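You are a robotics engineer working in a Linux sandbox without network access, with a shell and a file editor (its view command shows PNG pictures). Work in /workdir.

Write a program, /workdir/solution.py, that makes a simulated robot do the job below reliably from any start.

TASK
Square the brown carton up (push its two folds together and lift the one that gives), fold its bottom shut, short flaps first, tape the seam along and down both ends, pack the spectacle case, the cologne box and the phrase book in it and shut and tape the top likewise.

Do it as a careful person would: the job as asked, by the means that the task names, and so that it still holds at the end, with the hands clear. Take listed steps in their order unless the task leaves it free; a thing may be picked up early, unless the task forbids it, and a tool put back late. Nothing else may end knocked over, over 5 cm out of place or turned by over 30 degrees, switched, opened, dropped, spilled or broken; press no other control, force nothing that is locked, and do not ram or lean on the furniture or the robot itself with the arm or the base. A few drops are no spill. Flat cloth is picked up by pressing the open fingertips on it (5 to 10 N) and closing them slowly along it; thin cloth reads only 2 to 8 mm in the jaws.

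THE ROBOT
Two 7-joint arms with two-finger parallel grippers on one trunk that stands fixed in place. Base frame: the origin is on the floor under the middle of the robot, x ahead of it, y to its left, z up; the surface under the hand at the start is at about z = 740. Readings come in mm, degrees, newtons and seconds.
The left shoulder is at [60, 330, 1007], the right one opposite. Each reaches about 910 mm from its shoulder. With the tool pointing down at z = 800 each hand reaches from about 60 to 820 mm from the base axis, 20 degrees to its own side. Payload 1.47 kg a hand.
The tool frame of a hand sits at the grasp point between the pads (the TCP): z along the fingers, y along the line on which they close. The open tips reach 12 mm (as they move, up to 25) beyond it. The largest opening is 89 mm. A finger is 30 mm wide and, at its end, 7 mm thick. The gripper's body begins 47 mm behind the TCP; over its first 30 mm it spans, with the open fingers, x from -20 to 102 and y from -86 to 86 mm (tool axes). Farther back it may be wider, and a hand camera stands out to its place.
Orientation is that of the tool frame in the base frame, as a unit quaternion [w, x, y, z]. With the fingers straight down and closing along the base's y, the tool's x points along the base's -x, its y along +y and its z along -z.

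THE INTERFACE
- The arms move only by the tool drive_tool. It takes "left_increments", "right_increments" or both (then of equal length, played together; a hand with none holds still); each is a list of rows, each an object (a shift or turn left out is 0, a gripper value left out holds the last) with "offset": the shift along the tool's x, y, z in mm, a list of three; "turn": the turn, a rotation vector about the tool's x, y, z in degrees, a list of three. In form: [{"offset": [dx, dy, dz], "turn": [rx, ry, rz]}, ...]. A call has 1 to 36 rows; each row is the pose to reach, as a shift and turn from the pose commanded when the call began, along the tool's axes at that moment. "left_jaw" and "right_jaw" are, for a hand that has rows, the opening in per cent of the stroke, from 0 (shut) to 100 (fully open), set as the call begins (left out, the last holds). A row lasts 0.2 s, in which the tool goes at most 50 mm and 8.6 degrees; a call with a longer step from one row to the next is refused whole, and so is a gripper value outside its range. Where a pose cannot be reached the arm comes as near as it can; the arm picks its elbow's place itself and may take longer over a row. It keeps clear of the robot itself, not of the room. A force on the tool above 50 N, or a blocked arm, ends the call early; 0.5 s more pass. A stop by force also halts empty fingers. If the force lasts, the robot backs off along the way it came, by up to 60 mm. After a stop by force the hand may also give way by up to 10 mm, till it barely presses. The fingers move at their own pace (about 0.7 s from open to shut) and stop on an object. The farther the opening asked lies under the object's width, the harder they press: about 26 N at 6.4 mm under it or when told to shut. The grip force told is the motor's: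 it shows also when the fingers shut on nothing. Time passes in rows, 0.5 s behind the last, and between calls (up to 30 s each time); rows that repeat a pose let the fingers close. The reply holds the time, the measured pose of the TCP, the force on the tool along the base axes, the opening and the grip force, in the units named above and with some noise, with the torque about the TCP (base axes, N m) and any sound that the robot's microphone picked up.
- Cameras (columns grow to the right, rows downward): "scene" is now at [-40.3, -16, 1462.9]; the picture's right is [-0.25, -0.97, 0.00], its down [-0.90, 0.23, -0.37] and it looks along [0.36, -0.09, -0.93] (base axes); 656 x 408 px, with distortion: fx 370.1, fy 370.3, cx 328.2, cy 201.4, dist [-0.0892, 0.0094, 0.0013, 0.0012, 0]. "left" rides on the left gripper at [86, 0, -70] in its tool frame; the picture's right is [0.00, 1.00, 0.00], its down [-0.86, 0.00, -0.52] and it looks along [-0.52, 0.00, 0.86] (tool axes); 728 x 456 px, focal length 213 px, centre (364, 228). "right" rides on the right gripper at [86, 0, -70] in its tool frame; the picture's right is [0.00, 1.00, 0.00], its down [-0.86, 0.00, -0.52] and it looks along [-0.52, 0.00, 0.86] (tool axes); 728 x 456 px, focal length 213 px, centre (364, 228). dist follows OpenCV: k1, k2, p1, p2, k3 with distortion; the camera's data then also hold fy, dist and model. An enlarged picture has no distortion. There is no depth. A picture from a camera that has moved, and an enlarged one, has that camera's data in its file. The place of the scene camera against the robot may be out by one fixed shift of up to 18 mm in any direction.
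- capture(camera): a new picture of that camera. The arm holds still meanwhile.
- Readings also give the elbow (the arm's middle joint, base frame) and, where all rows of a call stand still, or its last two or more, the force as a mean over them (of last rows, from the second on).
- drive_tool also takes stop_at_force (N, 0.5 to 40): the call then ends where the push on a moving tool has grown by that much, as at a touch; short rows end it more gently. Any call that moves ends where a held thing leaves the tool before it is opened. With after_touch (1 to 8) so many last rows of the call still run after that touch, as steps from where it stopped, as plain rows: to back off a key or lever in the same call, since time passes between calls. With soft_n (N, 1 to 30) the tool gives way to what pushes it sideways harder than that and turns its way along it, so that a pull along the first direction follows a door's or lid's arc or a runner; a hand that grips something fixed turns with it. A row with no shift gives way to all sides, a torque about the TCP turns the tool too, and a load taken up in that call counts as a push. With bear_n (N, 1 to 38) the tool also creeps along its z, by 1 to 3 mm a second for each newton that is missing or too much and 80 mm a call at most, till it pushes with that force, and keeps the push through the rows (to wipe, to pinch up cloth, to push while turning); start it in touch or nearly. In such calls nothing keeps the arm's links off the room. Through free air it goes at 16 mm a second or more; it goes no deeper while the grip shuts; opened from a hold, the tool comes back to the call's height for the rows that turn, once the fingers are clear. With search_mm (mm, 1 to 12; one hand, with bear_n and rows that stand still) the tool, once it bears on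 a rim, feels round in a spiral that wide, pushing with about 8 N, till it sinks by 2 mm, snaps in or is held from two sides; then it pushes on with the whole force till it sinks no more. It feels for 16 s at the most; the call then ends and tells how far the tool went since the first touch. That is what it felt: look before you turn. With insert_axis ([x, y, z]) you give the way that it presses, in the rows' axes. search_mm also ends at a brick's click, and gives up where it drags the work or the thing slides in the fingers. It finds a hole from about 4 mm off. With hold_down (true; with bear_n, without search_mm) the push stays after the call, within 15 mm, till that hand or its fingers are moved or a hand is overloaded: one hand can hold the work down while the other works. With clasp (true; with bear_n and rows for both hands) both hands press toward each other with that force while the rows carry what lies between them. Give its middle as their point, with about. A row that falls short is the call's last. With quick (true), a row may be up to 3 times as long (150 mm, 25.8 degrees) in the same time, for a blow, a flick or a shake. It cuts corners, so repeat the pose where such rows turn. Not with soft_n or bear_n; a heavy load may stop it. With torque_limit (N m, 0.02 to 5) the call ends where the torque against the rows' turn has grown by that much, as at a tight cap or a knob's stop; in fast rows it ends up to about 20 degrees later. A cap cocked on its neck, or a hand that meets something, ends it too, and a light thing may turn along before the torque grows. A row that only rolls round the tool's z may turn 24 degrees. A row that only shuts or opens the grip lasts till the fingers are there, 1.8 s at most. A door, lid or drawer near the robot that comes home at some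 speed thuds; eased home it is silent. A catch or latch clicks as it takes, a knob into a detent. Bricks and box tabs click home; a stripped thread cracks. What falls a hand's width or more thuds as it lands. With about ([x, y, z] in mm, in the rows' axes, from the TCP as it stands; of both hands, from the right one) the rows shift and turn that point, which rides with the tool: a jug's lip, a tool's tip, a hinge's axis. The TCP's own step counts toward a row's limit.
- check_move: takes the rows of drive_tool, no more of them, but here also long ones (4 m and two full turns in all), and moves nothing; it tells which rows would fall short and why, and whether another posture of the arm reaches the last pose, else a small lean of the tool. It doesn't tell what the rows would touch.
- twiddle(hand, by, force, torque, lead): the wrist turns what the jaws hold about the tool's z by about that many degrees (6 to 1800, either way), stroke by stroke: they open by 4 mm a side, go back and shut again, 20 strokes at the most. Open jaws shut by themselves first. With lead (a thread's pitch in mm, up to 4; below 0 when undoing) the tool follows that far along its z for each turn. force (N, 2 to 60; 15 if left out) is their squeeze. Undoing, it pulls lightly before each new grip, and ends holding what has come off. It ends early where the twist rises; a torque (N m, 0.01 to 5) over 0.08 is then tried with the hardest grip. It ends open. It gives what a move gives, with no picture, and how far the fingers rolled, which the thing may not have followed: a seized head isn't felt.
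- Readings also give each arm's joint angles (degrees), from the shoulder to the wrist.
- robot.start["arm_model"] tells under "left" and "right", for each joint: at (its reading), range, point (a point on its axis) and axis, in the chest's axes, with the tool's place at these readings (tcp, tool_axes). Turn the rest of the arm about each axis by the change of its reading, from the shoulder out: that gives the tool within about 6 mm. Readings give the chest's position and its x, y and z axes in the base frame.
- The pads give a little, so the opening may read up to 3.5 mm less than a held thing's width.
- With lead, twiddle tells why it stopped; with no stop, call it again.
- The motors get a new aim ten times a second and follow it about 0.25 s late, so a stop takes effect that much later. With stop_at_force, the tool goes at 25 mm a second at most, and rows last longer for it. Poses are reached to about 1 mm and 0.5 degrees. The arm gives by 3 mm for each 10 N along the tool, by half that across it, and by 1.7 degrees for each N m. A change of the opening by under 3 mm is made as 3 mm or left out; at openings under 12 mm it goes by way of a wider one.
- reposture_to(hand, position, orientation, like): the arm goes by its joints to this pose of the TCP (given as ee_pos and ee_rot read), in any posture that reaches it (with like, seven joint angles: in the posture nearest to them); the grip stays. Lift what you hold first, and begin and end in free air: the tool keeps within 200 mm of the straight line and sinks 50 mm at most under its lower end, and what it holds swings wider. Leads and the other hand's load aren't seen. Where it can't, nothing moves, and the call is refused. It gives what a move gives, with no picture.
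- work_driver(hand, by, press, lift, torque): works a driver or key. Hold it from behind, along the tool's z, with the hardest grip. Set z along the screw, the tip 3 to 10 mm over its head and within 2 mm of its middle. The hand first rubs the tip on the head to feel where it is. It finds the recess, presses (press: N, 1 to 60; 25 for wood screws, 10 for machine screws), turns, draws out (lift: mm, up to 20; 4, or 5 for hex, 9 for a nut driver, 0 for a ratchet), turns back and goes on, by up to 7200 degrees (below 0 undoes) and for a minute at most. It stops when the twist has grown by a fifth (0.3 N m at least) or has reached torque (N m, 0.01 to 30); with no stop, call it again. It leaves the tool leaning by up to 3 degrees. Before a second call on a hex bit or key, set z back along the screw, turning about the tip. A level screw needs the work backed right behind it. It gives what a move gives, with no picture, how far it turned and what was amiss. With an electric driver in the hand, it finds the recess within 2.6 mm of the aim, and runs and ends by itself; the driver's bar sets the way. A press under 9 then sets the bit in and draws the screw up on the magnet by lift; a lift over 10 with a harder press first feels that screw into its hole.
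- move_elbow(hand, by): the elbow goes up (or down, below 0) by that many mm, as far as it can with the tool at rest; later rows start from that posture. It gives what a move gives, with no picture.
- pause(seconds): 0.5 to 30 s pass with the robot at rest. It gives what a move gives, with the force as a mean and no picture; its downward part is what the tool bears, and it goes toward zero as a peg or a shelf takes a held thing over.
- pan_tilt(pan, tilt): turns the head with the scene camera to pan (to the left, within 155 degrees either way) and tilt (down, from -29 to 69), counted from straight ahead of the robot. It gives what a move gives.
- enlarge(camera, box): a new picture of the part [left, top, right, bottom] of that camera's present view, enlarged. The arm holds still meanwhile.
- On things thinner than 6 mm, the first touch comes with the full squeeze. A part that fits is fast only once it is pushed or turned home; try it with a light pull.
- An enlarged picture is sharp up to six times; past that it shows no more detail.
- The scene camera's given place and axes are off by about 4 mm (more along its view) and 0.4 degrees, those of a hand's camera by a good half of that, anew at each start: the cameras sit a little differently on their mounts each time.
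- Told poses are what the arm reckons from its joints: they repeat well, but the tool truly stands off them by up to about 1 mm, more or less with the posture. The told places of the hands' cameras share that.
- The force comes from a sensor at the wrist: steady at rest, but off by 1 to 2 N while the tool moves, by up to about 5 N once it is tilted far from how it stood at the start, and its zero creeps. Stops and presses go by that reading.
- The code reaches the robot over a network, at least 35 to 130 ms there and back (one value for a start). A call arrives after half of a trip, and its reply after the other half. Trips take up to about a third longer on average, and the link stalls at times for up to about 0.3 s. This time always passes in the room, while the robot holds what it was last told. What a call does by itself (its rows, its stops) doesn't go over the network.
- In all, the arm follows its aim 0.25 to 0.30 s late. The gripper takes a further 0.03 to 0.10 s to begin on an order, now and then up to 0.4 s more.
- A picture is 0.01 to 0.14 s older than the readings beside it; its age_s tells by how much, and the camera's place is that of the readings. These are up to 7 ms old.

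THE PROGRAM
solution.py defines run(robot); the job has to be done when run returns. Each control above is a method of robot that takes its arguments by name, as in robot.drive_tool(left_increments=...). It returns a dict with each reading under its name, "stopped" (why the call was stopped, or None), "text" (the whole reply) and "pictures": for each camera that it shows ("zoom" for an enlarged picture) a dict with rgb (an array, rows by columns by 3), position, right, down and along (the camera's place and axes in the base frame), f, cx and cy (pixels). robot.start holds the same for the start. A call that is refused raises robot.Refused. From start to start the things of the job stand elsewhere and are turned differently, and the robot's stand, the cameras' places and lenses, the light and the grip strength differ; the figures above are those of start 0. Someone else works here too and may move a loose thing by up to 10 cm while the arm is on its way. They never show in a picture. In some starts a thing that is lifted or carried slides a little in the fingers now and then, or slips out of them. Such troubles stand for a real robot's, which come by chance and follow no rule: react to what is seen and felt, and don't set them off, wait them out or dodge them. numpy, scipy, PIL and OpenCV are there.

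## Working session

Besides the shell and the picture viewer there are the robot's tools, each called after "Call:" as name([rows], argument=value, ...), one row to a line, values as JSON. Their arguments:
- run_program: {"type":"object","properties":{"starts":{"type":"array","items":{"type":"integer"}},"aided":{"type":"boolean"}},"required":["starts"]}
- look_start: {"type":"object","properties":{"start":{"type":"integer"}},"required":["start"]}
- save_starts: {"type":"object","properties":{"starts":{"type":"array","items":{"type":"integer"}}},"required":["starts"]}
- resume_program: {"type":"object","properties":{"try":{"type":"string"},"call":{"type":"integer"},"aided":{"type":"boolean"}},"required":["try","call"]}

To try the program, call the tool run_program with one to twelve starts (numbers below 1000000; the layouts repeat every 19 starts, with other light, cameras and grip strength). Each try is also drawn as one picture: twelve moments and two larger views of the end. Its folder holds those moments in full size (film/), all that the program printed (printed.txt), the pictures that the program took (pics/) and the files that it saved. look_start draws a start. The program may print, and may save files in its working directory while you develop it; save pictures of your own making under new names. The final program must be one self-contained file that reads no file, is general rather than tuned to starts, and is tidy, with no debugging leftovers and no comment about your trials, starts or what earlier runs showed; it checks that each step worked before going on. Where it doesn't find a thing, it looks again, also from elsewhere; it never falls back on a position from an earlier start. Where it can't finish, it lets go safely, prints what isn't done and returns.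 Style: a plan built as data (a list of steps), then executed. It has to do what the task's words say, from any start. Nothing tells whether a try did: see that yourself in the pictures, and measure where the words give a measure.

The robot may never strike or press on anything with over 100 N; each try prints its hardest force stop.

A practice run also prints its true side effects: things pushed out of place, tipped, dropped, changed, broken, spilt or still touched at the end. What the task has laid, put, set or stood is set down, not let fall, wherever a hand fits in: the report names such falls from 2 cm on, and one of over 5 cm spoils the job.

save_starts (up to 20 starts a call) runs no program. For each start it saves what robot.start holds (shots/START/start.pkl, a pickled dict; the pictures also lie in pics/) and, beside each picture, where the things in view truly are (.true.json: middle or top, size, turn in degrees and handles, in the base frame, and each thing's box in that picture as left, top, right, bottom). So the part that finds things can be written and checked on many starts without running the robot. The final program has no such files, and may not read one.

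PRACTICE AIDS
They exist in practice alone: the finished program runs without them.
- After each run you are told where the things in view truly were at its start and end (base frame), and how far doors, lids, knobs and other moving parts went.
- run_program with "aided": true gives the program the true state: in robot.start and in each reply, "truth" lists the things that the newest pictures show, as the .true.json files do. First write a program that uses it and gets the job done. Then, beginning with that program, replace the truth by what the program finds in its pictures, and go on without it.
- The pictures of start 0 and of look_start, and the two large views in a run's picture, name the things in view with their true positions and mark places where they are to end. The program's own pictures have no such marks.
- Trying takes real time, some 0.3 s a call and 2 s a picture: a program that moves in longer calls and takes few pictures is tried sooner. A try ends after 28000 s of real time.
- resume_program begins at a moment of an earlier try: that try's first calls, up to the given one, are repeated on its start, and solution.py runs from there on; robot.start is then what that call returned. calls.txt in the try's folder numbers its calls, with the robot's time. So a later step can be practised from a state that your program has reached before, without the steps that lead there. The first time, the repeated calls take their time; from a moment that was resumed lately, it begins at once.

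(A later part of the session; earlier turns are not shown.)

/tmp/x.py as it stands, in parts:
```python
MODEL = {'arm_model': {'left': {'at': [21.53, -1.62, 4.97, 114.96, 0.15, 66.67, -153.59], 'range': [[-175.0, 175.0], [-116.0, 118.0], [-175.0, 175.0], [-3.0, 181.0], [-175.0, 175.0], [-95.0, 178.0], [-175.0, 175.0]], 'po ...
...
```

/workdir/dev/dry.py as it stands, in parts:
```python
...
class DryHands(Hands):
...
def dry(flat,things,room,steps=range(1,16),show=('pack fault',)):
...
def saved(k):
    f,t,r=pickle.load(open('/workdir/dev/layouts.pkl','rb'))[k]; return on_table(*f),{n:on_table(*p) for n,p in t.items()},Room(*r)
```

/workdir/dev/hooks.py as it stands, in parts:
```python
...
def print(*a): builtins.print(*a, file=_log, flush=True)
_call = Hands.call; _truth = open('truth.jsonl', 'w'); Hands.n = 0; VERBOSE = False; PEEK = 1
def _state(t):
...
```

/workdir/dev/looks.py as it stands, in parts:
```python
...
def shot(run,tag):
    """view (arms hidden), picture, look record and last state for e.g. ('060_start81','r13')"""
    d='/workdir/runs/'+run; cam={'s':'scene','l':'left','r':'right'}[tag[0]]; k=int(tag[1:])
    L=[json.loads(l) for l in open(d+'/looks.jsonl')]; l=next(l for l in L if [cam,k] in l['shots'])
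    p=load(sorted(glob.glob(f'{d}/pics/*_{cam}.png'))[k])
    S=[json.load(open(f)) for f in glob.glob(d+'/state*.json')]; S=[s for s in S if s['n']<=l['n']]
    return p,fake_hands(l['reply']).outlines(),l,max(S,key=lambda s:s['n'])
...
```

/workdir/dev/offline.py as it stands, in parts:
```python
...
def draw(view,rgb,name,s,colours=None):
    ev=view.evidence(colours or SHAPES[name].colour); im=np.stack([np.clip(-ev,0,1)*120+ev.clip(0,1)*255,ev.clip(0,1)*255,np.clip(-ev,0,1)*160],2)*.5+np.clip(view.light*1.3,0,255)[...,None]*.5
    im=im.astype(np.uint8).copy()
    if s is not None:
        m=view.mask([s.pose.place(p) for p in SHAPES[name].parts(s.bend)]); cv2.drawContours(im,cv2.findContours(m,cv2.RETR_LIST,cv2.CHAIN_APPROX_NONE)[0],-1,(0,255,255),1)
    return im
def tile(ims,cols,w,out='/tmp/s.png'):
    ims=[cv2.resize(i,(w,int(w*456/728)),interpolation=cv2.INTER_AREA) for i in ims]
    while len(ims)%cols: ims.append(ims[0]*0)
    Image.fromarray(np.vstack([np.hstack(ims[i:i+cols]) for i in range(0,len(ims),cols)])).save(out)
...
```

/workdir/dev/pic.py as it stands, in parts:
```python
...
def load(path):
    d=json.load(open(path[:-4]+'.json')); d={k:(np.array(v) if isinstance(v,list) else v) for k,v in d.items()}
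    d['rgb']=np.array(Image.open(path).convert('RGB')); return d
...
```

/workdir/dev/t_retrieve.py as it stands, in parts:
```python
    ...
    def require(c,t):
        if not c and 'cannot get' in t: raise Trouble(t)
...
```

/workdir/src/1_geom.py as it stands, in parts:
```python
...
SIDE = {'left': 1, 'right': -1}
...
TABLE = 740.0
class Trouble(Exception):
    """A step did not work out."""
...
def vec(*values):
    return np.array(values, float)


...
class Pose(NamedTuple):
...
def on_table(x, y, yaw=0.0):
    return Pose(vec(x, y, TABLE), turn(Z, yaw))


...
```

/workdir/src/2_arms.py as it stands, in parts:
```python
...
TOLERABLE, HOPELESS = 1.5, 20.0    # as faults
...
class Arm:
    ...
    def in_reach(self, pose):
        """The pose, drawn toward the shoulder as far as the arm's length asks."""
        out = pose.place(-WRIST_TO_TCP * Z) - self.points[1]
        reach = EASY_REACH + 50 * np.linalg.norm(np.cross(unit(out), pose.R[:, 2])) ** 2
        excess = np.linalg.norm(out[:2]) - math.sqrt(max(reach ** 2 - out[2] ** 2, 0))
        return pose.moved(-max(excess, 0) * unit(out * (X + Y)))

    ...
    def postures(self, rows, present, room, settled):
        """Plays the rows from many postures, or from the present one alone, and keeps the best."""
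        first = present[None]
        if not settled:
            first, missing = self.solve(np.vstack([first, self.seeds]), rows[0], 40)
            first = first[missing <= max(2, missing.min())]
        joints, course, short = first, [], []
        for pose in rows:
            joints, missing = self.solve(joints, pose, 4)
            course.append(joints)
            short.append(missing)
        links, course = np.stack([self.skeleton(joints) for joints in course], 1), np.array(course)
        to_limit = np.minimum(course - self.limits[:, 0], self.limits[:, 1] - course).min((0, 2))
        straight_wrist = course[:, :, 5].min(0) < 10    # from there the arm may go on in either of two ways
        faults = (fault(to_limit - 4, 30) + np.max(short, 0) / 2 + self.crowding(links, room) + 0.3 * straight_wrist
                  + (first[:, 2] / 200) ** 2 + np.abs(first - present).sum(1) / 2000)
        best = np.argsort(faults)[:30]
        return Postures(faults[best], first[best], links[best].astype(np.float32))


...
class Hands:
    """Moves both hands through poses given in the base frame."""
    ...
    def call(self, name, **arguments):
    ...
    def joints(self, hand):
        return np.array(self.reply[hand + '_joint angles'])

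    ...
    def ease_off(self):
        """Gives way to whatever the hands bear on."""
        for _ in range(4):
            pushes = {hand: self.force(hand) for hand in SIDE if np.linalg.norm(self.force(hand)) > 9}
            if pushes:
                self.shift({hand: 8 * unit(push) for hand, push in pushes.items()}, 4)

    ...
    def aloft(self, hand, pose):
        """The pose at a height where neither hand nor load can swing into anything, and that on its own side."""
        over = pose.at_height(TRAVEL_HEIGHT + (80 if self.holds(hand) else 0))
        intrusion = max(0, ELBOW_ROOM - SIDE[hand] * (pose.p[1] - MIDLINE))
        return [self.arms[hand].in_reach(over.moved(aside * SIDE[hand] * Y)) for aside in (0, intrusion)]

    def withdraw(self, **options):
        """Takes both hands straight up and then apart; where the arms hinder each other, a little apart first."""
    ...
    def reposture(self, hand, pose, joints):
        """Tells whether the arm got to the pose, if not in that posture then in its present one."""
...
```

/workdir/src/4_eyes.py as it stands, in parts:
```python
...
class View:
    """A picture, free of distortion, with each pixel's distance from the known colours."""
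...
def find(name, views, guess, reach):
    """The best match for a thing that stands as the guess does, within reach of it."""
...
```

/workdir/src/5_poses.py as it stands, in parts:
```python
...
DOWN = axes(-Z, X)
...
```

```bash
cd /workdir; cat > /tmp/t14.py <<'E'
exec(open('/workdir/dev/dry.py').read())
import builtins
_c=DryHands.call
L=[]
def c(s,name,**k):
    if name=='reposture_to': L.append((k['hand'][0],np.array(k['like']).astype(int),round(float(s.last),2)))
    return _c(s,name,**k)
DryHands.call=c
k=int(sys.argv[1]); f,t,r=saved(k); dry(f,t,r)
pickle.dump(L,open(f'/tmp/L_{sys.argv[2]}_{k}.pkl','wb'))
E
nproc; for k in $(seq 0 18); do echo $k; done | xargs -P 8 -I{} env OMP_NUM_THREADS=1 python3 /tmp/t14.py {} new
cp src/2_arms.py /tmp/arms_new.py; sed -i 's/0.3 \* straight_wrist/0.0 * straight_wrist/' src/2_arms.py
for k in $(seq 0 18); do echo $k; done | xargs -P 8 -I{} env OMP_NUM_THREADS=1 python3 /tmp/t14.py {} old; cp /tmp/arms_new.py src/2_arms.py
python3 - <<'E'
import pickle,numpy as np
for k in range(19):
    a,b=[pickle.load(open(f'/tmp/L_{v}_{k}.pkl','rb')) for v in('old','new')]
    print(k,len(a),len(b),' | '.join(f'{i}{x[0]} {x[1]}>{y[1]} {x[2]}>{y[2]}' for i,(x,y) in enumerate(zip(a,b)) if np.abs(x[1]-y[1]).max()>45 and (x[2]>.25 or y[2]>.25)))
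E
```

```text
2
0 51 51 21l [ 48 -38   0 152   6   8 -63]>[117 -69 -47 144 -87  55  -2] 0.24>0.31 | 25l [ 48 -38   0 152   6   8 -63]>[121 -73 -47 144 -90  60  -2] 0.34>0.37
1 51 51 25l [ 55 -38  -8 152 -12   8 -49]>[121 -73 -47 144 -90  60  -2] 0.31>0.37
2 52 52 21l [ 45 -38   3 152  13   8 -68]>[117 -69 -47 144 -87  55  -2] 0.23>0.33 | 25l [ 41 -38   8 151  23   9 -76]>[121 -73 -47 144 -90  60  -2] 0.31>0.38
3 51 51 21l [ 48 -38   0 152   6   8 -63]>[117 -69 -47 144 -87  55  -2] 0.24>0.31 | 25l [ 48 -38   0 152   6   8 -63]>[121 -73 -47 144 -90  60  -2] 0.34>0.37
4 52 52 6l [ 45 -34   2 149  17   8 -74]>[121 -73 -50 142 -90  58  -4] 0.23>0.37 | 21l [ 38 -38  12 150  30  10 -81]>[121 -73 -47 144 -90  60  -2] 0.2>0.35 | 25l [ 37 -38  13 150  32  11 -83]>[121 -73 -47 144 -90  60  -2] 0.3>0.4
5 51 51 21l [ 48 -38   0 152   6   8 -63]>[117 -69 -47 144 -87  55  -2] 0.24>0.31 | 25l [ 48 -38   0 152   6   8 -63]>[121 -73 -47 144 -90  60  -2] 0.34>0.37
6 50 51 21l [ 51 -36  -4 151   0   8 -60]>[117 -69 -48 143 -87  53  -3] 0.21>0.32 | 25l [ 50 -36  -2 151   2   8 -61]>[122 -74 -49 143 -90  60  -3] 0.34>0.37 | 37l [ 25 -24   3 131  60  57 -88]>[-10  17  -1  68   0  94  52] 0.36>0.13 | 38r [ -7 -17  -8 107  -2  89 -15]>[ 25 -24   3 131  60  57 -88] 0.21>0.66 | 42r [-49  12  -7  85  46  86 -97]>[-44 -38  -3 123  -2  95 -47] 0.67>0.17 | 43r [-23 -19   1  95   0 103 -21]>[-49  12  -7  85  46  86 -97] 0.15>0.67 | 44l [ 27 -55  32 155  36  18 -11]>[-23 -19   1  95   0 103 -21] 0.22>0.45 | 45r [-72  16  20  69  39  92 -85]>[ 27 -55  32 155  36  18 -11] 0.62>0.52 | 46l [ 21 -17  10 116  32  66 112]>[-72  16  20  69  39  92 -85] 0.14>0.62
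7 51 51 21l [ 48 -38   0 152   6   8 -63]>[117 -69 -47 144 -87  55  -2] 0.24>0.31 | 25l [ 46 -38   2 152  11   8 -67]>[121 -73 -47 144 -90  60  -2] 0.32>0.37 | 38l [ 25 -26   4 133  60  57 -88]>[ 73 -34 -33 136  35  40 -71] 0.34>0.36
8 50 50 21l [ 48 -38   0 152   6   8 -63]>[117 -69 -47 144 -87  55  -2] 0.24>0.31 | 25l [ 48 -38   0 152   6   8 -63]>[121 -73 -47 144 -90  60  -2] 0.34>0.37
9 50 50 21l [ 52 -35  -5 150   0   7 -61]>[116 -68 -50 142 -87  52  -4] 0.23>0.33 | 25l [ 51 -34  -4 150   2   7 -63]>[121 -73 -50 142 -90  58  -4] 0.34>0.38
10 52 52 15r [-16 -34 -12 140   8  29 -20]>[ 37 -59 -48 135 -58  50  26] 0.72>0.76 | 18r [-18 -33  -9 126   7  42 -18]>[ 40 -55 -42 123 -50  58  21] 0.68>0.68 | 21l [ 48 -38   0 152   6   8 -63]>[117 -69 -47 144 -87  55  -2] 0.24>0.31 | 25l [ 48 -38   0 152   6   8 -63]>[121 -73 -47 144 -90  60  -2] 0.34>0.37 | 44r [-16 -34 -12 140   8  29 -20]>[ 37 -59 -48 135 -58  50  26] 0.72>0.76 | 47r [-18 -33  -9 126   7  42 -18]>[ 40 -55 -42 123 -50  58  21] 0.68>0.68
11 51 53 21l [ 51 -36  -4 151   0   8 -60]>[117 -69 -48 143 -87  53  -3] 0.21>0.32 | 25l [ 50 -36  -2 151   2   8 -61]>[122 -74 -49 143 -90  60  -3] 0.34>0.37 | 38l [ 73 -32 -34 134  36  41 -73]>[-22 -40 -16 122 -10  96 -36] 0.43>0.08 | 40l [ 31 -17   2 116  29  64 114]>[ 73 -32 -34 134  36  41 -73] 0.2>0.73 | 43r [-24 -22 -15 126  35  47 -65]>[-19 -11 -16 104  23 104  57] 0.65>0.13 | 45l [ 27 -55  32 155  36  18 -11]>[-24 -22 -15 126  35  47 -65] 0.22>0.65 | 46r [-53 -20   7 112  42  64 -65]>[-16 -19  -2  95  -1 103 -19] 0.6>0.41 | 47l [ 21 -17  10 116  32  66 112]>[ 27 -55  32 155  36  18 -11] 0.14>0.52 | 48r [-44 -10   5 103  26 106  53]>[-53 -20   7 112  42  64 -65] 0.12>0.6
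12 51 51 25l [ 47 -39   2 153   5   9 -62]>[121 -73 -46 145 -89  60  -1] 0.3>0.36
13 52 52 25l [ 50 -38  -1 152   1   8 -60]>[121 -73 -47 144 -90  60  -2] 0.3>0.37
14 50 50 21l [ 48 -38   0 152   6   8 -63]>[117 -69 -47 144 -87  55  -2] 0.24>0.31 | 25l [ 46 -38   2 152  11   8 -67]>[121 -73 -47 144 -90  60  -2] 0.32>0.37 | 37l [ 25 -26   4 133  60  57 -88]>[ 73 -34 -33 136  35  40 -71] 0.34>0.36
15 51 51 6l [ 57 -33 -13 148 -10   7 -54]>[116 -67 -51 141 -87  50  -5] 0.26>0.34 | 21l [ 52 -35  -5 150   0   7 -61]>[116 -68 -50 142 -87  52  -4] 0.23>0.33 | 25l [ 51 -34  -4 150   2   7 -63]>[121 -73 -50 142 -90  58  -4] 0.34>0.39 | 38l [ 25 -22   2 130  59  57 -89]>[ 76 -31 -37 132  35  41 -73] 0.31>0.35
16 50 50 21l [ 48 -38   0 152   6   8 -63]>[117 -69 -47 144 -87  55  -2] 0.24>0.31 | 25l [ 48 -38   0 152   6   8 -63]>[121 -73 -47 144 -90  60  -2] 0.34>0.37
17 52 52 15r [  0 -28 -23 135  -4  26  -9]>[ 46 -55 -54 130 -62  49  29] 0.7>0.78 | 18r [ -3 -27 -19 122  -1  39  -9]>[ 50 -53 -48 118 -55  59  25] 0.62>0.71 | 21l [ 52 -35  -5 150   0   7 -61]>[116 -68 -50 142 -87  52  -4] 0.23>0.33 | 25l [ 51 -34  -4 150   2   7 -63]>[121 -73 -50 142 -90  58  -4] 0.34>0.38 | 44r [  0 -28 -23 135  -4  26  -9]>[ 46 -55 -54 130 -62  49  29] 0.71>0.78 | 47r [ -2 -27 -20 122  -2  39  -9]>[ 50 -53 -48 118 -55  59  25] 0.62>0.7
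18 53 53 6l [ 60 -38 -14 151 -25  10 -40]>[117 -69 -47 144 -87  55  -2] 0.27>0.29 | 25l [ 46 -39   4 153  11   9 -65]>[121 -73 -46 145 -89  60  -1] 0.32>0.36
```

```bash
cd /workdir; grep -n "cannot be withdrawn" runs/085_start176/log.txt | head -2; n=$(grep -n "cannot be withdrawn" runs/085_start176/log.txt | head -1 | cut -d: -f1); sed -n "$((n-16)),$((n+2))p" runs/085_start176/log.txt | cut -c1-200; cat runs/086_start176/log.txt | cut -c1-200 | head -30; cat dev/bx; grep -l "cannot be withdrawn" runs/*/log.txt
```

```text
118:Could not lay it on its side: the hands cannot be withdrawn.
124:Could not lay it on its side: the hands cannot be withdrawn.
   287 l q [ 35 -17   0 116  28  63 116] fault 0.13
   288 r q [-44  -9   3 102  25 107  52] fault 0.14
   see bottom taped [lr] at [ 383.1 -259.5] 0.2 bend 0 misfit 0.06 moved 2 err [ 0.1 -3. ] 1.2
   tape left [101 101 101 101 101  99 100  87  80]
   tape right [101 101 101 101 100  99  99  67  64]
   peek  wall 87 87 B 95 96 90 90 T 0 0 ? 0 [311, -252, 859] -91 90
== 5 leave the tape gun in its place call 294 t 561
   peek  wall 87 87 B 95 96 90 90 T 0 0 ? 0 [311, -252, 859] -91 90
== 6 lay it on its side call 295 t 561
   297 l q [ 46 -37   2 151  11   8 -67] fault 0.25
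   298 r q [  23  -66  -51  137    4   67 -124] like [ 43 -91 -52 136 -24  72 -98] fault 0.44
   see bottom taped [lr] at [ 386.7 -259.3] 2.3 bend -4 misfit 0.07 moved 4 err [ 3.7 -2.8] 3.3
   314 >> left hand out of reach, approached as far as the arm can: row 6 (row 6: joint 3, 6 at its end (1 is at the shoulder); short by 8.0 mm and 0.0 degrees)
   315 >> left hand out of reach, approached as far as the arm can: row 2 (row 2: joint 3, 6 at its end (1 is at the shoulder); short by 32.0 mm and 1.0 degrees)
   316 >> left hand out of reach, approached as far as the arm can: row 1 (row 1: joint 3, 6 at its end (1 is at the shoulder); short by 21.0 mm and 0.0 degrees)
   at ['has_become:1219', 'inspect:1214', 'enter:1113', 'begin:497', 'withdraw:446'] call 316
Could not lay it on its side: the hands cannot be withdrawn.
   317 >> left hand out of reach, approached as far as the arm can: row 2 (row 2: joint 3, 6 at its end (1 is at the shoulder); short by 24.0 mm and 1.0 degrees)
   318 >> left hand out of reach, approached as far as the arm can: row 1 (row 1: joint 3, 6 at its end (1 is at the shoulder); short by 21.0 mm and 1.0 degrees)
left [401.7 -95.4 834.4] [-139  -69  154   61 -102  -90  103] [294.8, 157.0, 1065.1]
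right [ 402.7 -406.1  831.9] [ 107  -45 -126  108   -4   91  -81] [170.0, -539.0, 1189.1]
{'left': [array([401.7, -95.4, 834.4]), array([ 401.7,  -95.4, 1130. ]), array([ 401.7,  -10. , 1130. ])], 'right': [array([ 402.7, -406.1,  831.9]), array([ 402.7, -406.1, 1130. ]), array([ 402.7, -4
0 (array([401.5, -95.8, 876. ]), array([-138,  -65,  152,   62, -102,  -92,  106])) (array([ 402.5, -406. ,  874.2]), array([ 105,  -41, -123,  107,   -1,   96,  -81]))
1 (array([401.6, -95.6, 918. ]), array([-138,  -60,  153,   62, -104,  -94,  110])) (array([ 402.8, -406. ,  917.4]), array([ 103,  -37, -120,  105,    1,  100,  -80]))
2 (array([401.8, -95.5, 960.6]), array([-140,  -57,  157,   58, -107,  -94,  116])) (array([ 402.5, -405.8,  959.7]), array([ 101,  -33, -118,  102,    5,  106,  -80]))
3 (array([ 401.7,  -95.9, 1002. ]), array([-144,  -55,  165,   52, -113,  -94,  124])) (array([ 402.6, -406.6, 1001.9]), array([ 100,  -30, -116,   99,    7,  111,  -78]))
   5 >> left hand out of reach, approached as far as the arm can: row 1 (row 1: joint 3, 6 at its end (1 is at the shoulder); short by 7.0 mm and 0.0 degrees)
a pose is out of reach
4 (array([ 400.5,  -94.7, 1038.5]), array([-147,  -53,  172,   46, -118,  -95,  131])) (array([ 402.6, -406. , 1045.2]), array([ 100,  -28, -115,   94,   10,  117,  -77]))
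   6 >> left hand out of reach, approached as far as the arm can: row 1 (row 1: joint 3, 6 at its end (1 is at the shoulder); short by 44.0 mm and 1.0 degrees)
a pose is out of reach
5 (array([ 399.3,  -94.7, 1042.9]), array([-147,  -53,  172,   46, -118,  -95,  131])) (array([ 402.3, -406.6, 1087.9]), array([  99,  -28, -112,   88,   12,  122,  -73]))
   6 REFUSED drive_tool was refused: row 1 steps farther than a row can; nothing moved
drive_tool was refused: row 1 steps farther than a row can; nothing moved
6 (array([ 399.3,  -94.7, 1042.9]), array([-147,  -53,  172,   46, -118,  -95,  131])) (array([ 402.3, -406.6, 1087.9]), array([  99,  -28, -112,   88,   12,  122,  -73]))
   6 REFUSED drive_tool was refused: row 1 steps farther than a row can; nothing moved
drive_tool was refused: row 1 steps farther than a row can; nothing moved
7 (array([ 399.3,  -94.7, 1042.9]), array([-147,  -53,  172,   46, -118,  -95,  131])) (array([ 402.3, -406.6, 1087.9]), array([  99,  -28, -112,   88,   12,  122,  -73]))
   6 REFUSED drive_tool was refused: row 1 steps farther than a row can; nothing moved
drive_tool was refused: row 1 steps farther than a row can; nothing moved
8 (array([ 399.3,  -94.7, 1042.9]), array([-147,  -53,  172,   46, -118,  -95,  131])) (array([ 402.3, -406.6, 1087.9]), array([  99,  -28, -112,   88,   12,  122,  -73]))
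#!/usr/bin/env python3
import pickle,sys,os
st=pickle.load(open('/workdir/shots/%d/start.pkl'%(int(sys.argv[2])%19),'rb')); m={k:st[k] for k in('arm_model','chest position','chest axes')}
open('/tmp/x.py','w').write(f'MODEL = {m!r}\n'+open(sys.argv[1]).read())
os.system('/workdir/dev/build quiet extra=/tmp/x.py')
runs/053_start50/log.txt
runs/080_start158/log.txt
runs/085_start176/log.txt
```

```bash
cd /workdir; dev/do <<'E'
sub(A,"""            self.ease_off()
        raise Trouble('the hands cannot be withdrawn')
""","""            self.ease_off()
        for hand in SIDE:
            self.unwind(hand)

    def unwind(self, hand):
        \"\"\"Frees an arm that is at the end of its joints, if its hand is high enough to swing.\"\"\"
        pose = self.aim[hand]
        over = Pose(self.aloft(hand, pose)[1].p, DOWN)
        require(pose.p[2] > TABLE + 250 and self.reposture(hand, self.arms[hand].in_reach(over), EASY_POSTURE),
                'the hands cannot be withdrawn')
""")
sub(A,"""TOLERABLE, HOPELESS""","""EASY_POSTURE = vec(0, -20, 0, 110, 0, 90, 0)
TOLERABLE, HOPELESS""")
E
grep -n "^DOWN" -A2 src/*.py; cat > /tmp/x_unw.py <<'E'
def run(robot):
    robot.start={**robot.start,**MODEL}
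    h=Hands(robot)
    for k in SIDE: print(k,h.pose(k).p,h.joints(k).astype(int))
    h.withdraw()
    for k in SIDE: print(k,h.pose(k).p,h.joints(k).astype(int))
    h.call('capture',camera='scene')
E
dev/bx /tmp/x_unw.py 176
```

```text
src/5_poses.py:4:DOWN = axes(-Z, X)
src/5_poses.py-5-FOLD_OPENING, CLASP_OPENING = 44.5, 44.5
src/5_poses.py-6-
```

Call:
resume_program(try="085_start176", call=313, aided=true)

```text
start 176: the program crashed; ended at 615 s after 4 calls; force stops 0; side effects: none; picture: runs/087_start176/film.png
truly, at the start (base frame, mm): brown carton middle [478.0, -163.0, 742.0], turned -102.0 degrees; spectacle case middle [456.0, 157.0, 757.0], turned 7.0 degrees; brown carton inside top [436.0, -154.0, 813.0], turned -102.0 degrees; cologne box middle [421.0, 33.0, 758.0], turned 18.0 degrees; phrase book middle [576.0, 36.0, 753.0], turned -139.0 degrees; brown carton back wall middle [448.0, -300.0, 751.0], turned to 178.0 degrees (shut 90.0, open 0.0); brown carton back top flap middle [530.0, -318.0, 751.0], turned to 0.0 degrees (shut 90.0, open 0.0); brown carton back bottom flap middle [366.0, -282.0, 751.0], turned to 0.0 degrees (shut 90.0, open 0.0); brown carton front top flap middle [560.0, -181.0, 742.0], turned to 0.0 degrees (shut 90.0, open 0.0); brown carton left wall middle [485.0, -129.0, 748.0], turned to 2.0 degrees (shut 90.0, open 0.0); brown carton left top flap middle [563.0, -146.0, 748.0], turned to 0.0 degrees (shut 90.0, open 0.0); brown carton front bottom flap middle [396.0, -145.0, 742.0], turned to 0.0 degrees (shut 90.0, open 0.0); brown carton left bottom flap middle [407.0, -112.0, 748.0], turned to 0.0 degrees (shut 90.0, open 0.0); red tape gun middle [398.0, -566.0, 769.0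], turned 10.0 degrees; grey paperback book middle [730.0, 370.0, 1055.0], turned -84.0 degrees; front half of the grey paperback book middle [730.0, 370.0, 1064.0], turned to -0.0 degrees (shut 0.0, open 180.0)
truly, at the end (base frame, mm): brown carton middle [385.0, -248.0, 885.0], turned -90.0 degrees; spectacle case middle [456.0, 157.0, 757.0], turned 7.0 degrees; brown carton inside top [427.0, -248.0, 814.0], turned -90.0 degrees; cologne box middle [328.0, 56.0, 758.0], turned 19.0 degrees; phrase book middle [576.0, 36.0, 753.0], turned -139.0 degrees; brown carton right wall middle [386.0, -358.0, 813.0], turned to 87.3 degrees (shut 90.0, open 0.0); brown carton right top flap middle [306.0, -359.0, 814.0], turned to -0.0 degrees (shut 90.0, open 0.0); brown carton right bottom flap middle [427.0, -322.0, 812.0], turned to 95.0 degrees (shut 90.0, open 0.0); brown carton front top flap middle [301.0, -249.0, 885.0], turned to 0.1 degrees (shut 90.0, open 0.0); brown carton left wall middle [384.0, -144.0, 813.0], turned to 87.3 degrees (shut 90.0, open 0.0); red tape gun middle [398.0, -565.0, 769.0], turned 11.0 degrees; brown carton front bottom flap middle [433.0, -248.0, 850.0], turned to 90.4 degrees (shut 90.0, open 0.0); brown carton left top flap middle [304.0, -145.0, 813.0], turned to 0.0 degrees (shut 90.0, open 0.0); brown carton left bottom flap middle [426.0, -180.0, 815.0], turned to 94.3 degrees (shut 90.0, open 0.0); brown carton back bottom flap middle [433.0, -254.0, 777.0], turned to 90.5 degrees (shut 90.0, open 0.0); brown carton back wall middle [385.0, -254.0, 742.0], turned to 92.7 degrees (shut 90.0, open 0.0)
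truly, parts that move: brown carton back wall turns from 90 (shut) to 0 (open) degrees: 178 at the start, 92.7 to 178 on the way, 92.7 at the end; brown carton back top flap turns from 90 (shut) to 0 (open) degrees: 0 at the start, 0 to 0 on the way, 0 at the end; brown carton back bottom flap turns from 90 (shut) to 0 (open) degrees: 0 at the start, 0 to 90.5 on the way, 90.5 at the end; brown carton front top flap turns from 90 (shut) to 0 (open) degrees: 0 at the start, 0 to 0.1 on the way, 0.1 at the end; brown carton left wall turns from 90 (shut) to 0 (open) degrees: 2 at the start, 2 to 87.3 on the way, 87.3 at the end; brown carton left top flap turns from 90 (shut) to 0 (open) degrees: 0 at the start, 0 to 0 on the way, 0 at the end; brown carton front bottom flap turns from 90 (shut) to 0 (open) degrees: 0 at the start, 0 to 90.4 on the way, 90.4 at the end; brown carton left bottom flap turns from 90 (shut) to 0 (open) degrees: 0 at the start, 0 to 94.3 on the way, 94.3 at the end
Traceback (most recent call last):
  File "solution.py", line 1902, in run
    h.withdraw()
    ~~~~~~~~~~^^
  File "solution.py", line 449, in withdraw
    self.unwind(hand)
    ~~~~~~~~~~~^^^^^^
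  File "solution.py", line 455, in unwind
    require(pose.p[2] > TABLE + 250 and self.reposture(hand, self.arms[hand].in_reach(over), EASY_POSTURE),
                                        ~~~~~~~~~~~~~~^^^^^^^^^^^^^^^^^^^^^^^^^^^^^^^^^^^^^^^^^^^^^^^^^^^^
  File "solution.py", line 487, in reposture
    reply = self.call('reposture_to', hand=hand, position=pose.p.tolist(), orientation=[w, x, y, z],
  File "solution.py", line 1808, in _logged
    if name == 'reposture_to': print(f"   {Hands.n} {k['hand'][0]} q", np.array(r[k['hand'] + '_joint angles']).astype(int), *(['like', np.array(k['like']).astype(int)] if np.abs(np.array(r[k['hand'] + '_joint angles']) - k['like']).max() > 10 else []), f'fault {Arm.last:.2f}')
                                                                                                                                                                                                                                                                       ^^^^^^^^
AttributeError: type object 'Arm' has no attribute 'last'
```

```bash
cd /workdir; sed -i 's/Hands.n = 0; VERBOSE = False/Hands.n = 0; Arm.last = 0; VERBOSE = False/' dev/hooks.py; dev/bx /tmp/x_unw.py 176; cat runs/087_start176/log.txt | cut -c1-160
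```

```text
left [401.7 -95.4 834.4] [-139  -69  154   61 -102  -90  103]
right [ 402.7 -406.1  831.9] [ 107  -45 -126  108   -4   91  -81]
   1 >> left hand out of reach, approached as far as the arm can: row 6 (row 6: joint 3, 6 at its end (1 is at the shoulder); short by 8.0 mm and 0.0 degrees)
   2 >> left hand out of reach, approached as far as the arm can: row 2 (row 2: joint 3, 6 at its end (1 is at the shoulder); short by 32.0 mm and 1.0 degrees)
   3 >> left hand out of reach, approached as far as the arm can: row 1 (row 1: joint 3, 6 at its end (1 is at the shoulder); short by 21.0 mm and 0.0 degrees)
```

Call:
resume_program(try="085_start176", call=313, aided=true)

```text
start 176: the program ran to its end; ended at 618 s after 6 calls; force stops 0; side effects: none; picture: runs/088_start176/film.png
truly, at the start (base frame, mm): brown carton middle [478.0, -163.0, 742.0], turned -102.0 degrees; spectacle case middle [456.0, 157.0, 757.0], turned 7.0 degrees; brown carton inside top [436.0, -154.0, 813.0], turned -102.0 degrees; cologne box middle [421.0, 33.0, 758.0], turned 18.0 degrees; phrase book middle [576.0, 36.0, 753.0], turned -139.0 degrees; brown carton back wall middle [448.0, -300.0, 751.0], turned to 178.0 degrees (shut 90.0, open 0.0); brown carton back top flap middle [530.0, -318.0, 751.0], turned to 0.0 degrees (shut 90.0, open 0.0); brown carton back bottom flap middle [366.0, -282.0, 751.0], turned to 0.0 degrees (shut 90.0, open 0.0); brown carton front top flap middle [560.0, -181.0, 742.0], turned to 0.0 degrees (shut 90.0, open 0.0); brown carton left wall middle [485.0, -129.0, 748.0], turned to 2.0 degrees (shut 90.0, open 0.0); brown carton left top flap middle [563.0, -146.0, 748.0], turned to 0.0 degrees (shut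 90.0, open 0.0); brown carton front bottom flap middle [396.0, -145.0, 742.0], turned to 0.0 degrees (shut 90.0, open 0.0); brown carton left bottom flap middle [407.0, -112.0, 748.0], turned to 0.0 degrees (shut 90.0, open 0.0); red tape gun middle [398.0, -566.0, 769.0], turned 10.0 degrees; grey paperback book middle [730.0, 370.0, 1055.0], turned -84.0 degrees; front half of the grey paperback book middle [730.0, 370.0, 1064.0], turned to -0.0 degrees (shut 0.0, open 180.0)
truly, at the end (base frame, mm): brown carton middle [385.0, -248.0, 885.0], turned -90.0 degrees; spectacle case middle [456.0, 157.0, 757.0], turned 7.0 degrees; brown carton inside top [427.0, -248.0, 814.0], turned -90.0 degrees; cologne box middle [328.0, 56.0, 758.0], turned 19.0 degrees; phrase book middle [576.0, 36.0, 753.0], turned -139.0 degrees; brown carton right wall middle [386.0, -358.0, 813.0], turned to 87.3 degrees (shut 90.0, open 0.0); brown carton left wall middle [384.0, -144.0, 813.0], turned to 87.3 degrees (shut 90.0, open 0.0); brown carton right top flap middle [306.0, -359.0, 814.0], turned to -0.0 degrees (shut 90.0, open 0.0); brown carton front top flap middle [301.0, -249.0, 885.0], turned to 0.1 degrees (shut 90.0, open 0.0); brown carton left top flap middle [304.0, -145.0, 813.0], turned to 0.0 degrees (shut 90.0, open 0.0); brown carton left bottom flap middle [426.0, -180.0, 815.0], turned to 94.3 degrees (shut 90.0, open 0.0); brown carton right bottom flap middle [427.0, -322.0, 812.0], turned to 95.0 degrees (shut 90.0, open 0.0); brown carton front bottom flap middle [433.0, -248.0, 850.0], turned to 90.4 degrees (shut 90.0, open 0.0); red tape gun middle [398.0, -565.0, 769.0], turned 11.0 degrees; brown carton back bottom flap middle [433.0, -254.0,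 777.0], turned to 90.5 degrees (shut 90.0, open 0.0)
truly, parts that move: brown carton back wall turns from 90 (shut) to 0 (open) degrees: 178 at the start, 92.7 to 178 on the way, 92.7 at the end; brown carton back top flap turns from 90 (shut) to 0 (open) degrees: 0 at the start, 0 to 0 on the way, 0 at the end; brown carton back bottom flap turns from 90 (shut) to 0 (open) degrees: 0 at the start, 0 to 90.5 on the way, 90.5 at the end; brown carton front top flap turns from 90 (shut) to 0 (open) degrees: 0 at the start, 0 to 0.1 on the way, 0.1 at the end; brown carton left wall turns from 90 (shut) to 0 (open) degrees: 2 at the start, 2 to 87.3 on the way, 87.3 at the end; brown carton left top flap turns from 90 (shut) to 0 (open) degrees: 0 at the start, 0 to 0 on the way, 0 at the end; brown carton front bottom flap turns from 90 (shut) to 0 (open) degrees: 0 at the start, 0 to 90.4 on the way, 90.4 at the end; brown carton left bottom flap turns from 90 (shut) to 0 (open) degrees: 0 at the start, 0 to 94.3 on the way, 94.3 at the end
```

```bash
cd /workdir; cat runs/088_start176/log.txt | cut -c1-160 | tail -5; n=$(grep -n "INJECT" runs/085_start175/log.txt | head -1 | cut -d: -f1); sed -n "$n,$((n+45))p" runs/085_start175/log.txt | cut -c1-170 | grep -v "see spec\|see colo\|see phra\|its belly\|its back\|its roll"; cat dev/looks.py | head -30
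```

```text
   3 >> left hand out of reach, approached as far as the arm can: row 1 (row 1: joint 3, 6 at its end (1 is at the shoulder); short by 11.0 mm and 1.0 degrees)
   4 l q [28  1 16 88  0 89 45] like [  0 -20   0 110   0  90   0] fault 0.00
   5 r q [ -6 -19 -14 108  -4  89 -19] like [  0 -20   0 110   0  90   0] fault 0.00
left [ 397.2  -10.5 1129.4] [28  1 16 88  0 89 45]
right [ 402.5 -486.5 1129.8] [ -6 -19 -14 108  -4  89 -19]
INJECT tape gun at [ 375 -253 1135] call 186
   185 >> heard: thud
   at ['lay_strip:1525', 'follow:1183', 'move:404', '_play2:1905', 'set_jaws:414', '_play2:1907', 'play:362', 'check_load:392'] call 186
Could not tape the bottom: the tape gun slipped out of the fingers.
   188 l q [-31 -39 -11 123  -7  95 -41] fault 0.15
   192 r q [-44 -38  -4 122  -2  95 -47] fault 0.04
   see bottom folded [s] at [ 215.1 -248.1] 50.4 bend 6 misfit 0.03 moved 169 err [-6.9 -7.1] 0.4
   see bottom folded [s] at [ 218.6 -250.5] 50.3 bend 4 misfit 0.03 moved 166 err [-3.4 -9.5] 0.3
   see bottom folded [s] at [ 213.5 -251.6] 50.5 bend 5 misfit 0.02 moved 170 err [ -8.5 -10.6] 0.5
   see bottom folded [s] at [ 220.1 -246.2] 49.3 bend 7 misfit 0.05 moved 165 err [-1.9 -5.2] -0.7
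   204 l q [ 42  -7   4 107 -24  61  54] fault 0.14
   see bottom folded [l] at [ 213.7 -240.7] 46.4 bend 5 misfit 1.00 moved 172 err [-8.3 -0.2] -3.6
   209 r q [-28 -30   4 128  17  55 -30] fault 0.06
   see bottom folded [r] at [ 221.2 -236.7] 48.5 bend 0 misfit 1.00 moved 166 err [-0.8  3.8] -1.5
   214 l q [-16 -42 -20 122 -13  97 -33] fault 0.14
   218 r q [-36 -39  -8 123  -5  95 -43] fault 0.06
   see tape gun [s] at [  92.6 -123.4] -174.8 bend 7 misfit 0.17 moved 696
   see overturned tape gun [s] at [569.9 -99.9] 0.4 bend 0 misfit 0.03 moved 468 err [348.4 140.6] -49.6
pack fault 0.6798000410626149
   224 r q [-47 -24  20 112   8  90 -28] fault 0.09
   see overturned tape gun [r] at [567.3 -97. ] 0.0 bend 6 misfit 0.26 moved 4 err [346.3 143.5] -50.0
   see overturned tape gun [r] at [564.7 -96.6] -0.1 bend 9 misfit 0.28 moved 3 err [343.7 143.9] -50.1
   see overturned tape gun [r] at [563.9 -96.4] -0.0 bend 9 misfit 0.28 moved 1 err [342.4 144.1] -50.0
   see overturned tape gun [r] at [564.5 -96.9] -0.0 bend 3 misfit 0.29 moved 1 err [343.  143.6] -50.0
   at ['recover:1701', 'retrieve_gun:1687', 'lay_out:1629', 'take:1473', 'reach_for:1466', 'aim_at:1460', 'home_in:1173'] call 235
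Could not tape the bottom: no steady sight of "overturned tape gun".
   237 r q [-48 -38  -1 123   0  94 -49] fault 0.04
   see bottom folded [s] at [ 215.1 -248.3] 50.3 bend 6 misfit 0.03 moved 4 err [-5.9 -7.8] 0.3
   see bottom folded [s] at [ 217.9 -250.6] 50.0 bend 4 misfit 0.03 moved 5 err [ -3.1 -10.1] -0.0
   see bottom folded [s] at [ 212.7 -251.8] 50.0 bend 5 misfit 0.02 moved 1 err [ -8.3 -11.3] 0.0
   see bottom folded [s] at [ 217.3 -244.2] 49.9 bend 6 misfit 0.07 moved 8 err [-3.7 -3.7] -0.1
   249 l q [ 42  -7   4 107 -24  60  54] fault 0.13
   see bottom folded [l] at [ 214.  -239.3] 47.4 bend 1 misfit 1.00 moved 12 err [-7.   0.7] -2.6
   254 r q [-28 -30   4 129  17  54 -30] fault 0.06
   see bottom folded [r] at [ 217.7 -237.2] 50.4 bend 4 misfit 1.00 moved 15 err [-3.3  2.8] 0.4
   259 l q [-16 -42 -20 122 -13  97 -33] fault 0.14
   263 r q [-36 -39  -8 123  -5  95 -44] fault 0.06
exec(open('/workdir/dev/offline.py').read())
def shot(run,tag):
    """view (arms hidden), picture, look record and last state for e.g. ('060_start81','r13')"""
    d='/workdir/runs/'+run; cam={'s':'scene','l':'left','r':'right'}[tag[0]]; k=int(tag[1:])
    L=[json.loads(l) for l in open(d+'/looks.jsonl')]; l=next(l for l in L if [cam,k] in l['shots'])
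    p=load(sorted(glob.glob(f'{d}/pics/*_{cam}.png'))[k])
    S=[json.load(open(f)) for f in glob.glob(d+'/state*.json')]; S=[s for s in S if s['n']<=l['n']]
    return p,fake_hands(l['reply']).outlines(),l,max(S,key=lambda s:s['n'])
GUNSHOTS=[('060_start81',t) for t in 's8 r13 r15 r18 r19'.split()]+[('060_start83',t) for t in 's22 s25 r45'.split()]+[('060_start84','r14')]+[('060_start85',t) for t in 's22 r35 s23 r37'.split()]+[('060_start86',t) for t in 's23 r41 s25'.split()]
```

```bash
cd /workdir; cat > /tmp/v1.py <<'E'
exec(open('/workdir/dev/looks.py').read())
run=sys.argv[1]; shape=sys.argv[2]
L=[json.loads(l) for l in open(f'/workdir/runs/{run}/looks.jsonl')]
L=[l for l in L if l['shape']==shape and l['shots'][0][0]!='scene']
ims=[]
for l in [L[i] for i in map(int,sys.argv[3:])]:
    cam,k=l['shots'][0]; p,hid,_,S=shot(run,cam[0]+str(k)); v=View(p,hid); s=find(shape,[v],on_table(*l['guess']),140); print(l['n'],cam,k,s.pose.p,s.misfit)
    ims+=[p['rgb'].copy(),draw(v,p['rgb'],shape,s)]
tile(ims,2,600)
E
python3 /tmp/v1.py 085_start175 "overturned tape gun" 3; cat src/4_eyes.py | sed -n 1,175p
```

```text
234 right 16 [564.5 -96.9 740. ] 0.29232052250327356


# ------------------------------------------------------------------ seeing

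# Colours as log(R / G) and log(G / B), counted from the table's; glossy things look paler under a sheen.
COLOURS = {'grey': [(0, 0)], 'card': [(0.24, 0.38)], 'tape': [(0.5, 0.85)], 'red': [(0.8, 0.02), (0.45, -0.04)],
           'blue': [(-0.33, -0.42), (-0.15, -0.21)], 'green': [(-0.38, 0.3), (-0.22, 0.16)]}
HEAD_POSES = [(-22, 56), (-22, 68), (0, 54), (-45, 54)]
ROUGH_FIT, GOOD_FIT, SURE_FIT = 0.3, 0.24, 0.09


class View:
    """A picture, free of distortion, with each pixel's distance from the known colours."""

    def __init__(self, picture, hidden, offset=0):
        rgb, f = np.asarray(picture['rgb'], np.uint8), picture['f']
        self.camera = Pose(vec(*picture['position']) + offset,
                           np.column_stack([picture['right'], picture['down'], picture['along']]))
        self.f, self.centre = f, vec(picture['cx'], picture['cy'])
        if picture.get('dist') is not None:
            self.f = 0.92 * f
            given, ideal = (np.array([[fx, 0, self.centre[0]], [0, fy, self.centre[1]], Z])
                            for fx, fy in ((f, picture.get('fy', f)), (self.f, self.f)))
            rgb = cv2.undistort(rgb, given, np.array(picture['dist'], float), None, ideal)
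        rgb = cv2.GaussianBlur(rgb.astype(np.float32), (0, 0), 0.7)
        self.light = rgb.max(2)
        self.trust = np.clip((self.light - 16) / 16, 0, 1)
        self.hide(hidden)
        tint = -np.diff(np.log(rgb + 4), axis=2)
        bright = tint[self.light * self.trust > 50]
        if len(bright) > 500:
            plain = np.linalg.norm(bright - np.percentile(bright, 25, 0), axis=1) < 0.15
            tint -= np.median(bright[plain] if plain.any() else bright, 0)
        self.distance = {name: np.min([cv2.magnitude(tint[..., 0] - a, tint[..., 1] - b) for a, b in shades], 0)
                         for name, shades in COLOURS.items()}

    def depth(self, points):
        return (points - self.camera.p) @ self.camera.R[:, 2]

    def project(self, points):
        local = (points - self.camera.p) @ self.camera.R
        return self.centre + self.f * local[..., :2] / np.maximum(local[..., 2:], 10)

    def on_level(self, pixels, z):
        rays = np.column_stack([(pixels - self.centre) / self.f, np.ones(len(pixels))]) @ self.camera.R.T
        return self.camera.p + rays * (z - self.camera.p[2]) / np.minimum(rays[:, 2:], -1e-3)

    def sample(self, image, points):
        """Values of an image at a grid of points in the base frame; nothing where they are out of view."""
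        return cv2.remap(image, self.project(points).astype(np.float32), None, cv2.INTER_LINEAR)

    def mask(self, bodies):
        mask = np.zeros(self.light.shape, np.uint8)
        for body in bodies:
            cv2.fillConvexPoly(mask, cv2.convexHull(np.int32(16 * self.project(body))), 1, shift=4)
        return mask

    def silhouette(self, shape, pose, bend):
        """The mask of a shape's parts, less what its cover hides."""
        bodies = [pose.place(part) for part in shape.parts(bend)]
        mask = self.mask(bodies)
        if shape.cover is not None:
            a, b, c = (cover := pose.place(shape.cover))[:3]
            if np.prod((np.array([self.camera.p, bodies[0].mean(0)]) - a) @ np.cross(b - a, c - a)) < 0:
                mask[self.mask([cover]) > 0] = 0
        return mask

    def hide(self, bodies):
        self.trust[self.mask([body for body in bodies if self.depth(body).min() > 15]) > 0] = 0

    def shows_whole(self, name, pose):
        """Whether no coloured part of a thing in this pose would be hidden."""
        return all(self.sample(self.trust, pose.place(part)[None]).mean() > 0.6 for part in SHAPES[name].parts(0))

    def evidence(self, colour):
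        """1 where a pixel has the colour, -1 where it has another, 0 where it says nothing."""
        own, other = (np.min([distance for name, distance in self.distance.items() if (name in colour) == meant], 0)
                      for meant in (True, False))
        evidence = np.clip((other - own) / 0.2, -1, 1) * self.trust
        if colour in ('card', GUN_COLOURS):
            # Tape and packed things lie within the carton's outline, and under a sheen the roll looks like card.
            evidence[(evidence < 0) & (other < self.distance['grey'])] = 0
        return evidence


class Sighting(NamedTuple):
    pose: Pose
    bend: float
    misfit: float    # the share of the shape and its surroundings that looks otherwise


class Overlay:
    """Lays a shape over the patches of its colour. A state is four numbers, the last one a small deviation."""

    def __init__(self, name, views, pose_of):
        self.shape, self.views, self.pose_of = SHAPES[name], views, pose_of
        self.sharp = [view.evidence(self.shape.colour) for view in views]
        self.soft = [cv2.GaussianBlur(evidence, (0, 0), 2) for evidence in self.sharp]

    def masks(self, state):
        return [view.silhouette(self.shape, self.pose_of(*state), np.clip(state[3], -25, 25)) for view in self.views]

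    def cost(self, state):
        return 0.02 * state[3] ** 2 - sum(cv2.mean(evidence, mask)[0] * cv2.countNonZero(mask)
                                          for evidence, mask in zip(self.soft, self.masks(state)))

    def settle(self, state, *sizes):
        for size in sizes:
            simplex = np.vstack([state, state + size * np.diag([1, 1, 0.6, 1])])
            state = minimize(self.cost, state, method='Nelder-Mead',
                             options={'initial_simplex': simplex, 'xatol': size / 25, 'fatol': np.inf, 'maxfev': 250}).x
        return state

    def misfit(self, state):
        agrees = differs = area = 0
        for evidence, mask in zip(self.sharp, self.masks(state)):
            core, near, far = (operation(mask, np.ones((size, size), np.uint8)) > 0
                               for operation, size in ((cv2.erode, 3), (cv2.dilate, 5), (cv2.dilate, 15)))
            agrees += np.maximum(evidence[core], 0).sum()
            differs += np.maximum(-evidence[core], 0).sum() + np.maximum(evidence[far & ~near], 0).sum()
            area += core.sum()
        return 1.0 if agrees < max(100, 0.2 * area) else (differs + 0.02 * area) / (agrees + differs)

    def sighting(self, state):
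        return Sighting(self.pose_of(*state), state[3], self.misfit(state))


def find(name, views, guess, reach):
    """The best match for a thing that stands as the guess does, within reach of it."""
    shape = SHAPES[name]
    # The points of the shape that may be the centre of a patch; of the gun, its roll and its handle may show apart.
    centres = np.array([part.mean(0) for part in shape.parts(0)])
    anchors = np.linspace(*centres[:2], 3) if name in LIES else centres.mean(0, keepdims=True)
    middle = anchors[0]
    expected = guess.place(middle)

    def pose_of(x, y, yaw, _):
        return Pose(vec(x, y, guess.p[2]), turn(Z, yaw)) @ STILL.moved(-middle * (X + Y))

    def seeds(places):
        return [min((vec(*(place + turn(Z, yaw) @ (middle - anchor))[:2], yaw, 0)
                     for yaw in guess.yaw + np.array(shape.yaws)), key=overlay.cost)
                for place, anchor in product(places, anchors)]

    overlay = Overlay(name, views, pose_of)
    starts = sorted(seeds(expected + block((0, -60, 60), (0, -60, 60), [0])), key=overlay.cost)[:3]
    for view, evidence in zip(views, overlay.soft):
        _, _, stats, patches = cv2.connectedComponentsWithStats(np.uint8(evidence > 0.3))
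        largest = [i for i in 1 + np.argsort(-stats[1:, cv2.CC_STAT_AREA])[:6] if stats[i, cv2.CC_STAT_AREA] > 60]
        starts += seeds(p for p in view.on_level(patches[largest], expected[2]) if np.linalg.norm(p - expected) < reach)
    states = [state for state in (overlay.settle(start, 16) for start in starts)
              if np.linalg.norm(state[:2] - expected[:2]) < reach]
    if not states:
        return Sighting(guess, 0.0, 1.0)
    patch = min(states, key=overlay.misfit)[:2]
    state = min((state for state in states if np.linalg.norm(state[:2] - patch) < 40), key=overlay.cost)
    if name not in LIES:
        state[2] = guess.yaw + (state[2] - guess.yaw + 90) % 180 - 90
    return overlay.sighting(overlay.settle(state, 6, 2))


def search(name, view, guess, reach):
    """How doubtful the best match in a wide view is, and its pose; what is partly hidden may be something else."""
    pose, _, misfit = find(name, [view], guess, reach)
    return misfit + 0.12 * (not view.shows_whole(name, pose)), pose


def find_in_hand(name, view, tool, grip):
    """The best match for a thing that was gripped so, and may have slid between the pads."""
    overlay = Overlay(name, [view], lambda x, z, angle, y: tool @ Pose(vec(x, y, z), turn(Y, angle)) @ grip.inverse())
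    states = [overlay.settle(vec(0, 0, angle, 0), 8, 4, 1.5) for angle in (-20, 0, 20)]
    return overlay.sighting(min(states, key=overlay.cost))


def find_room(view, flat, things):
```

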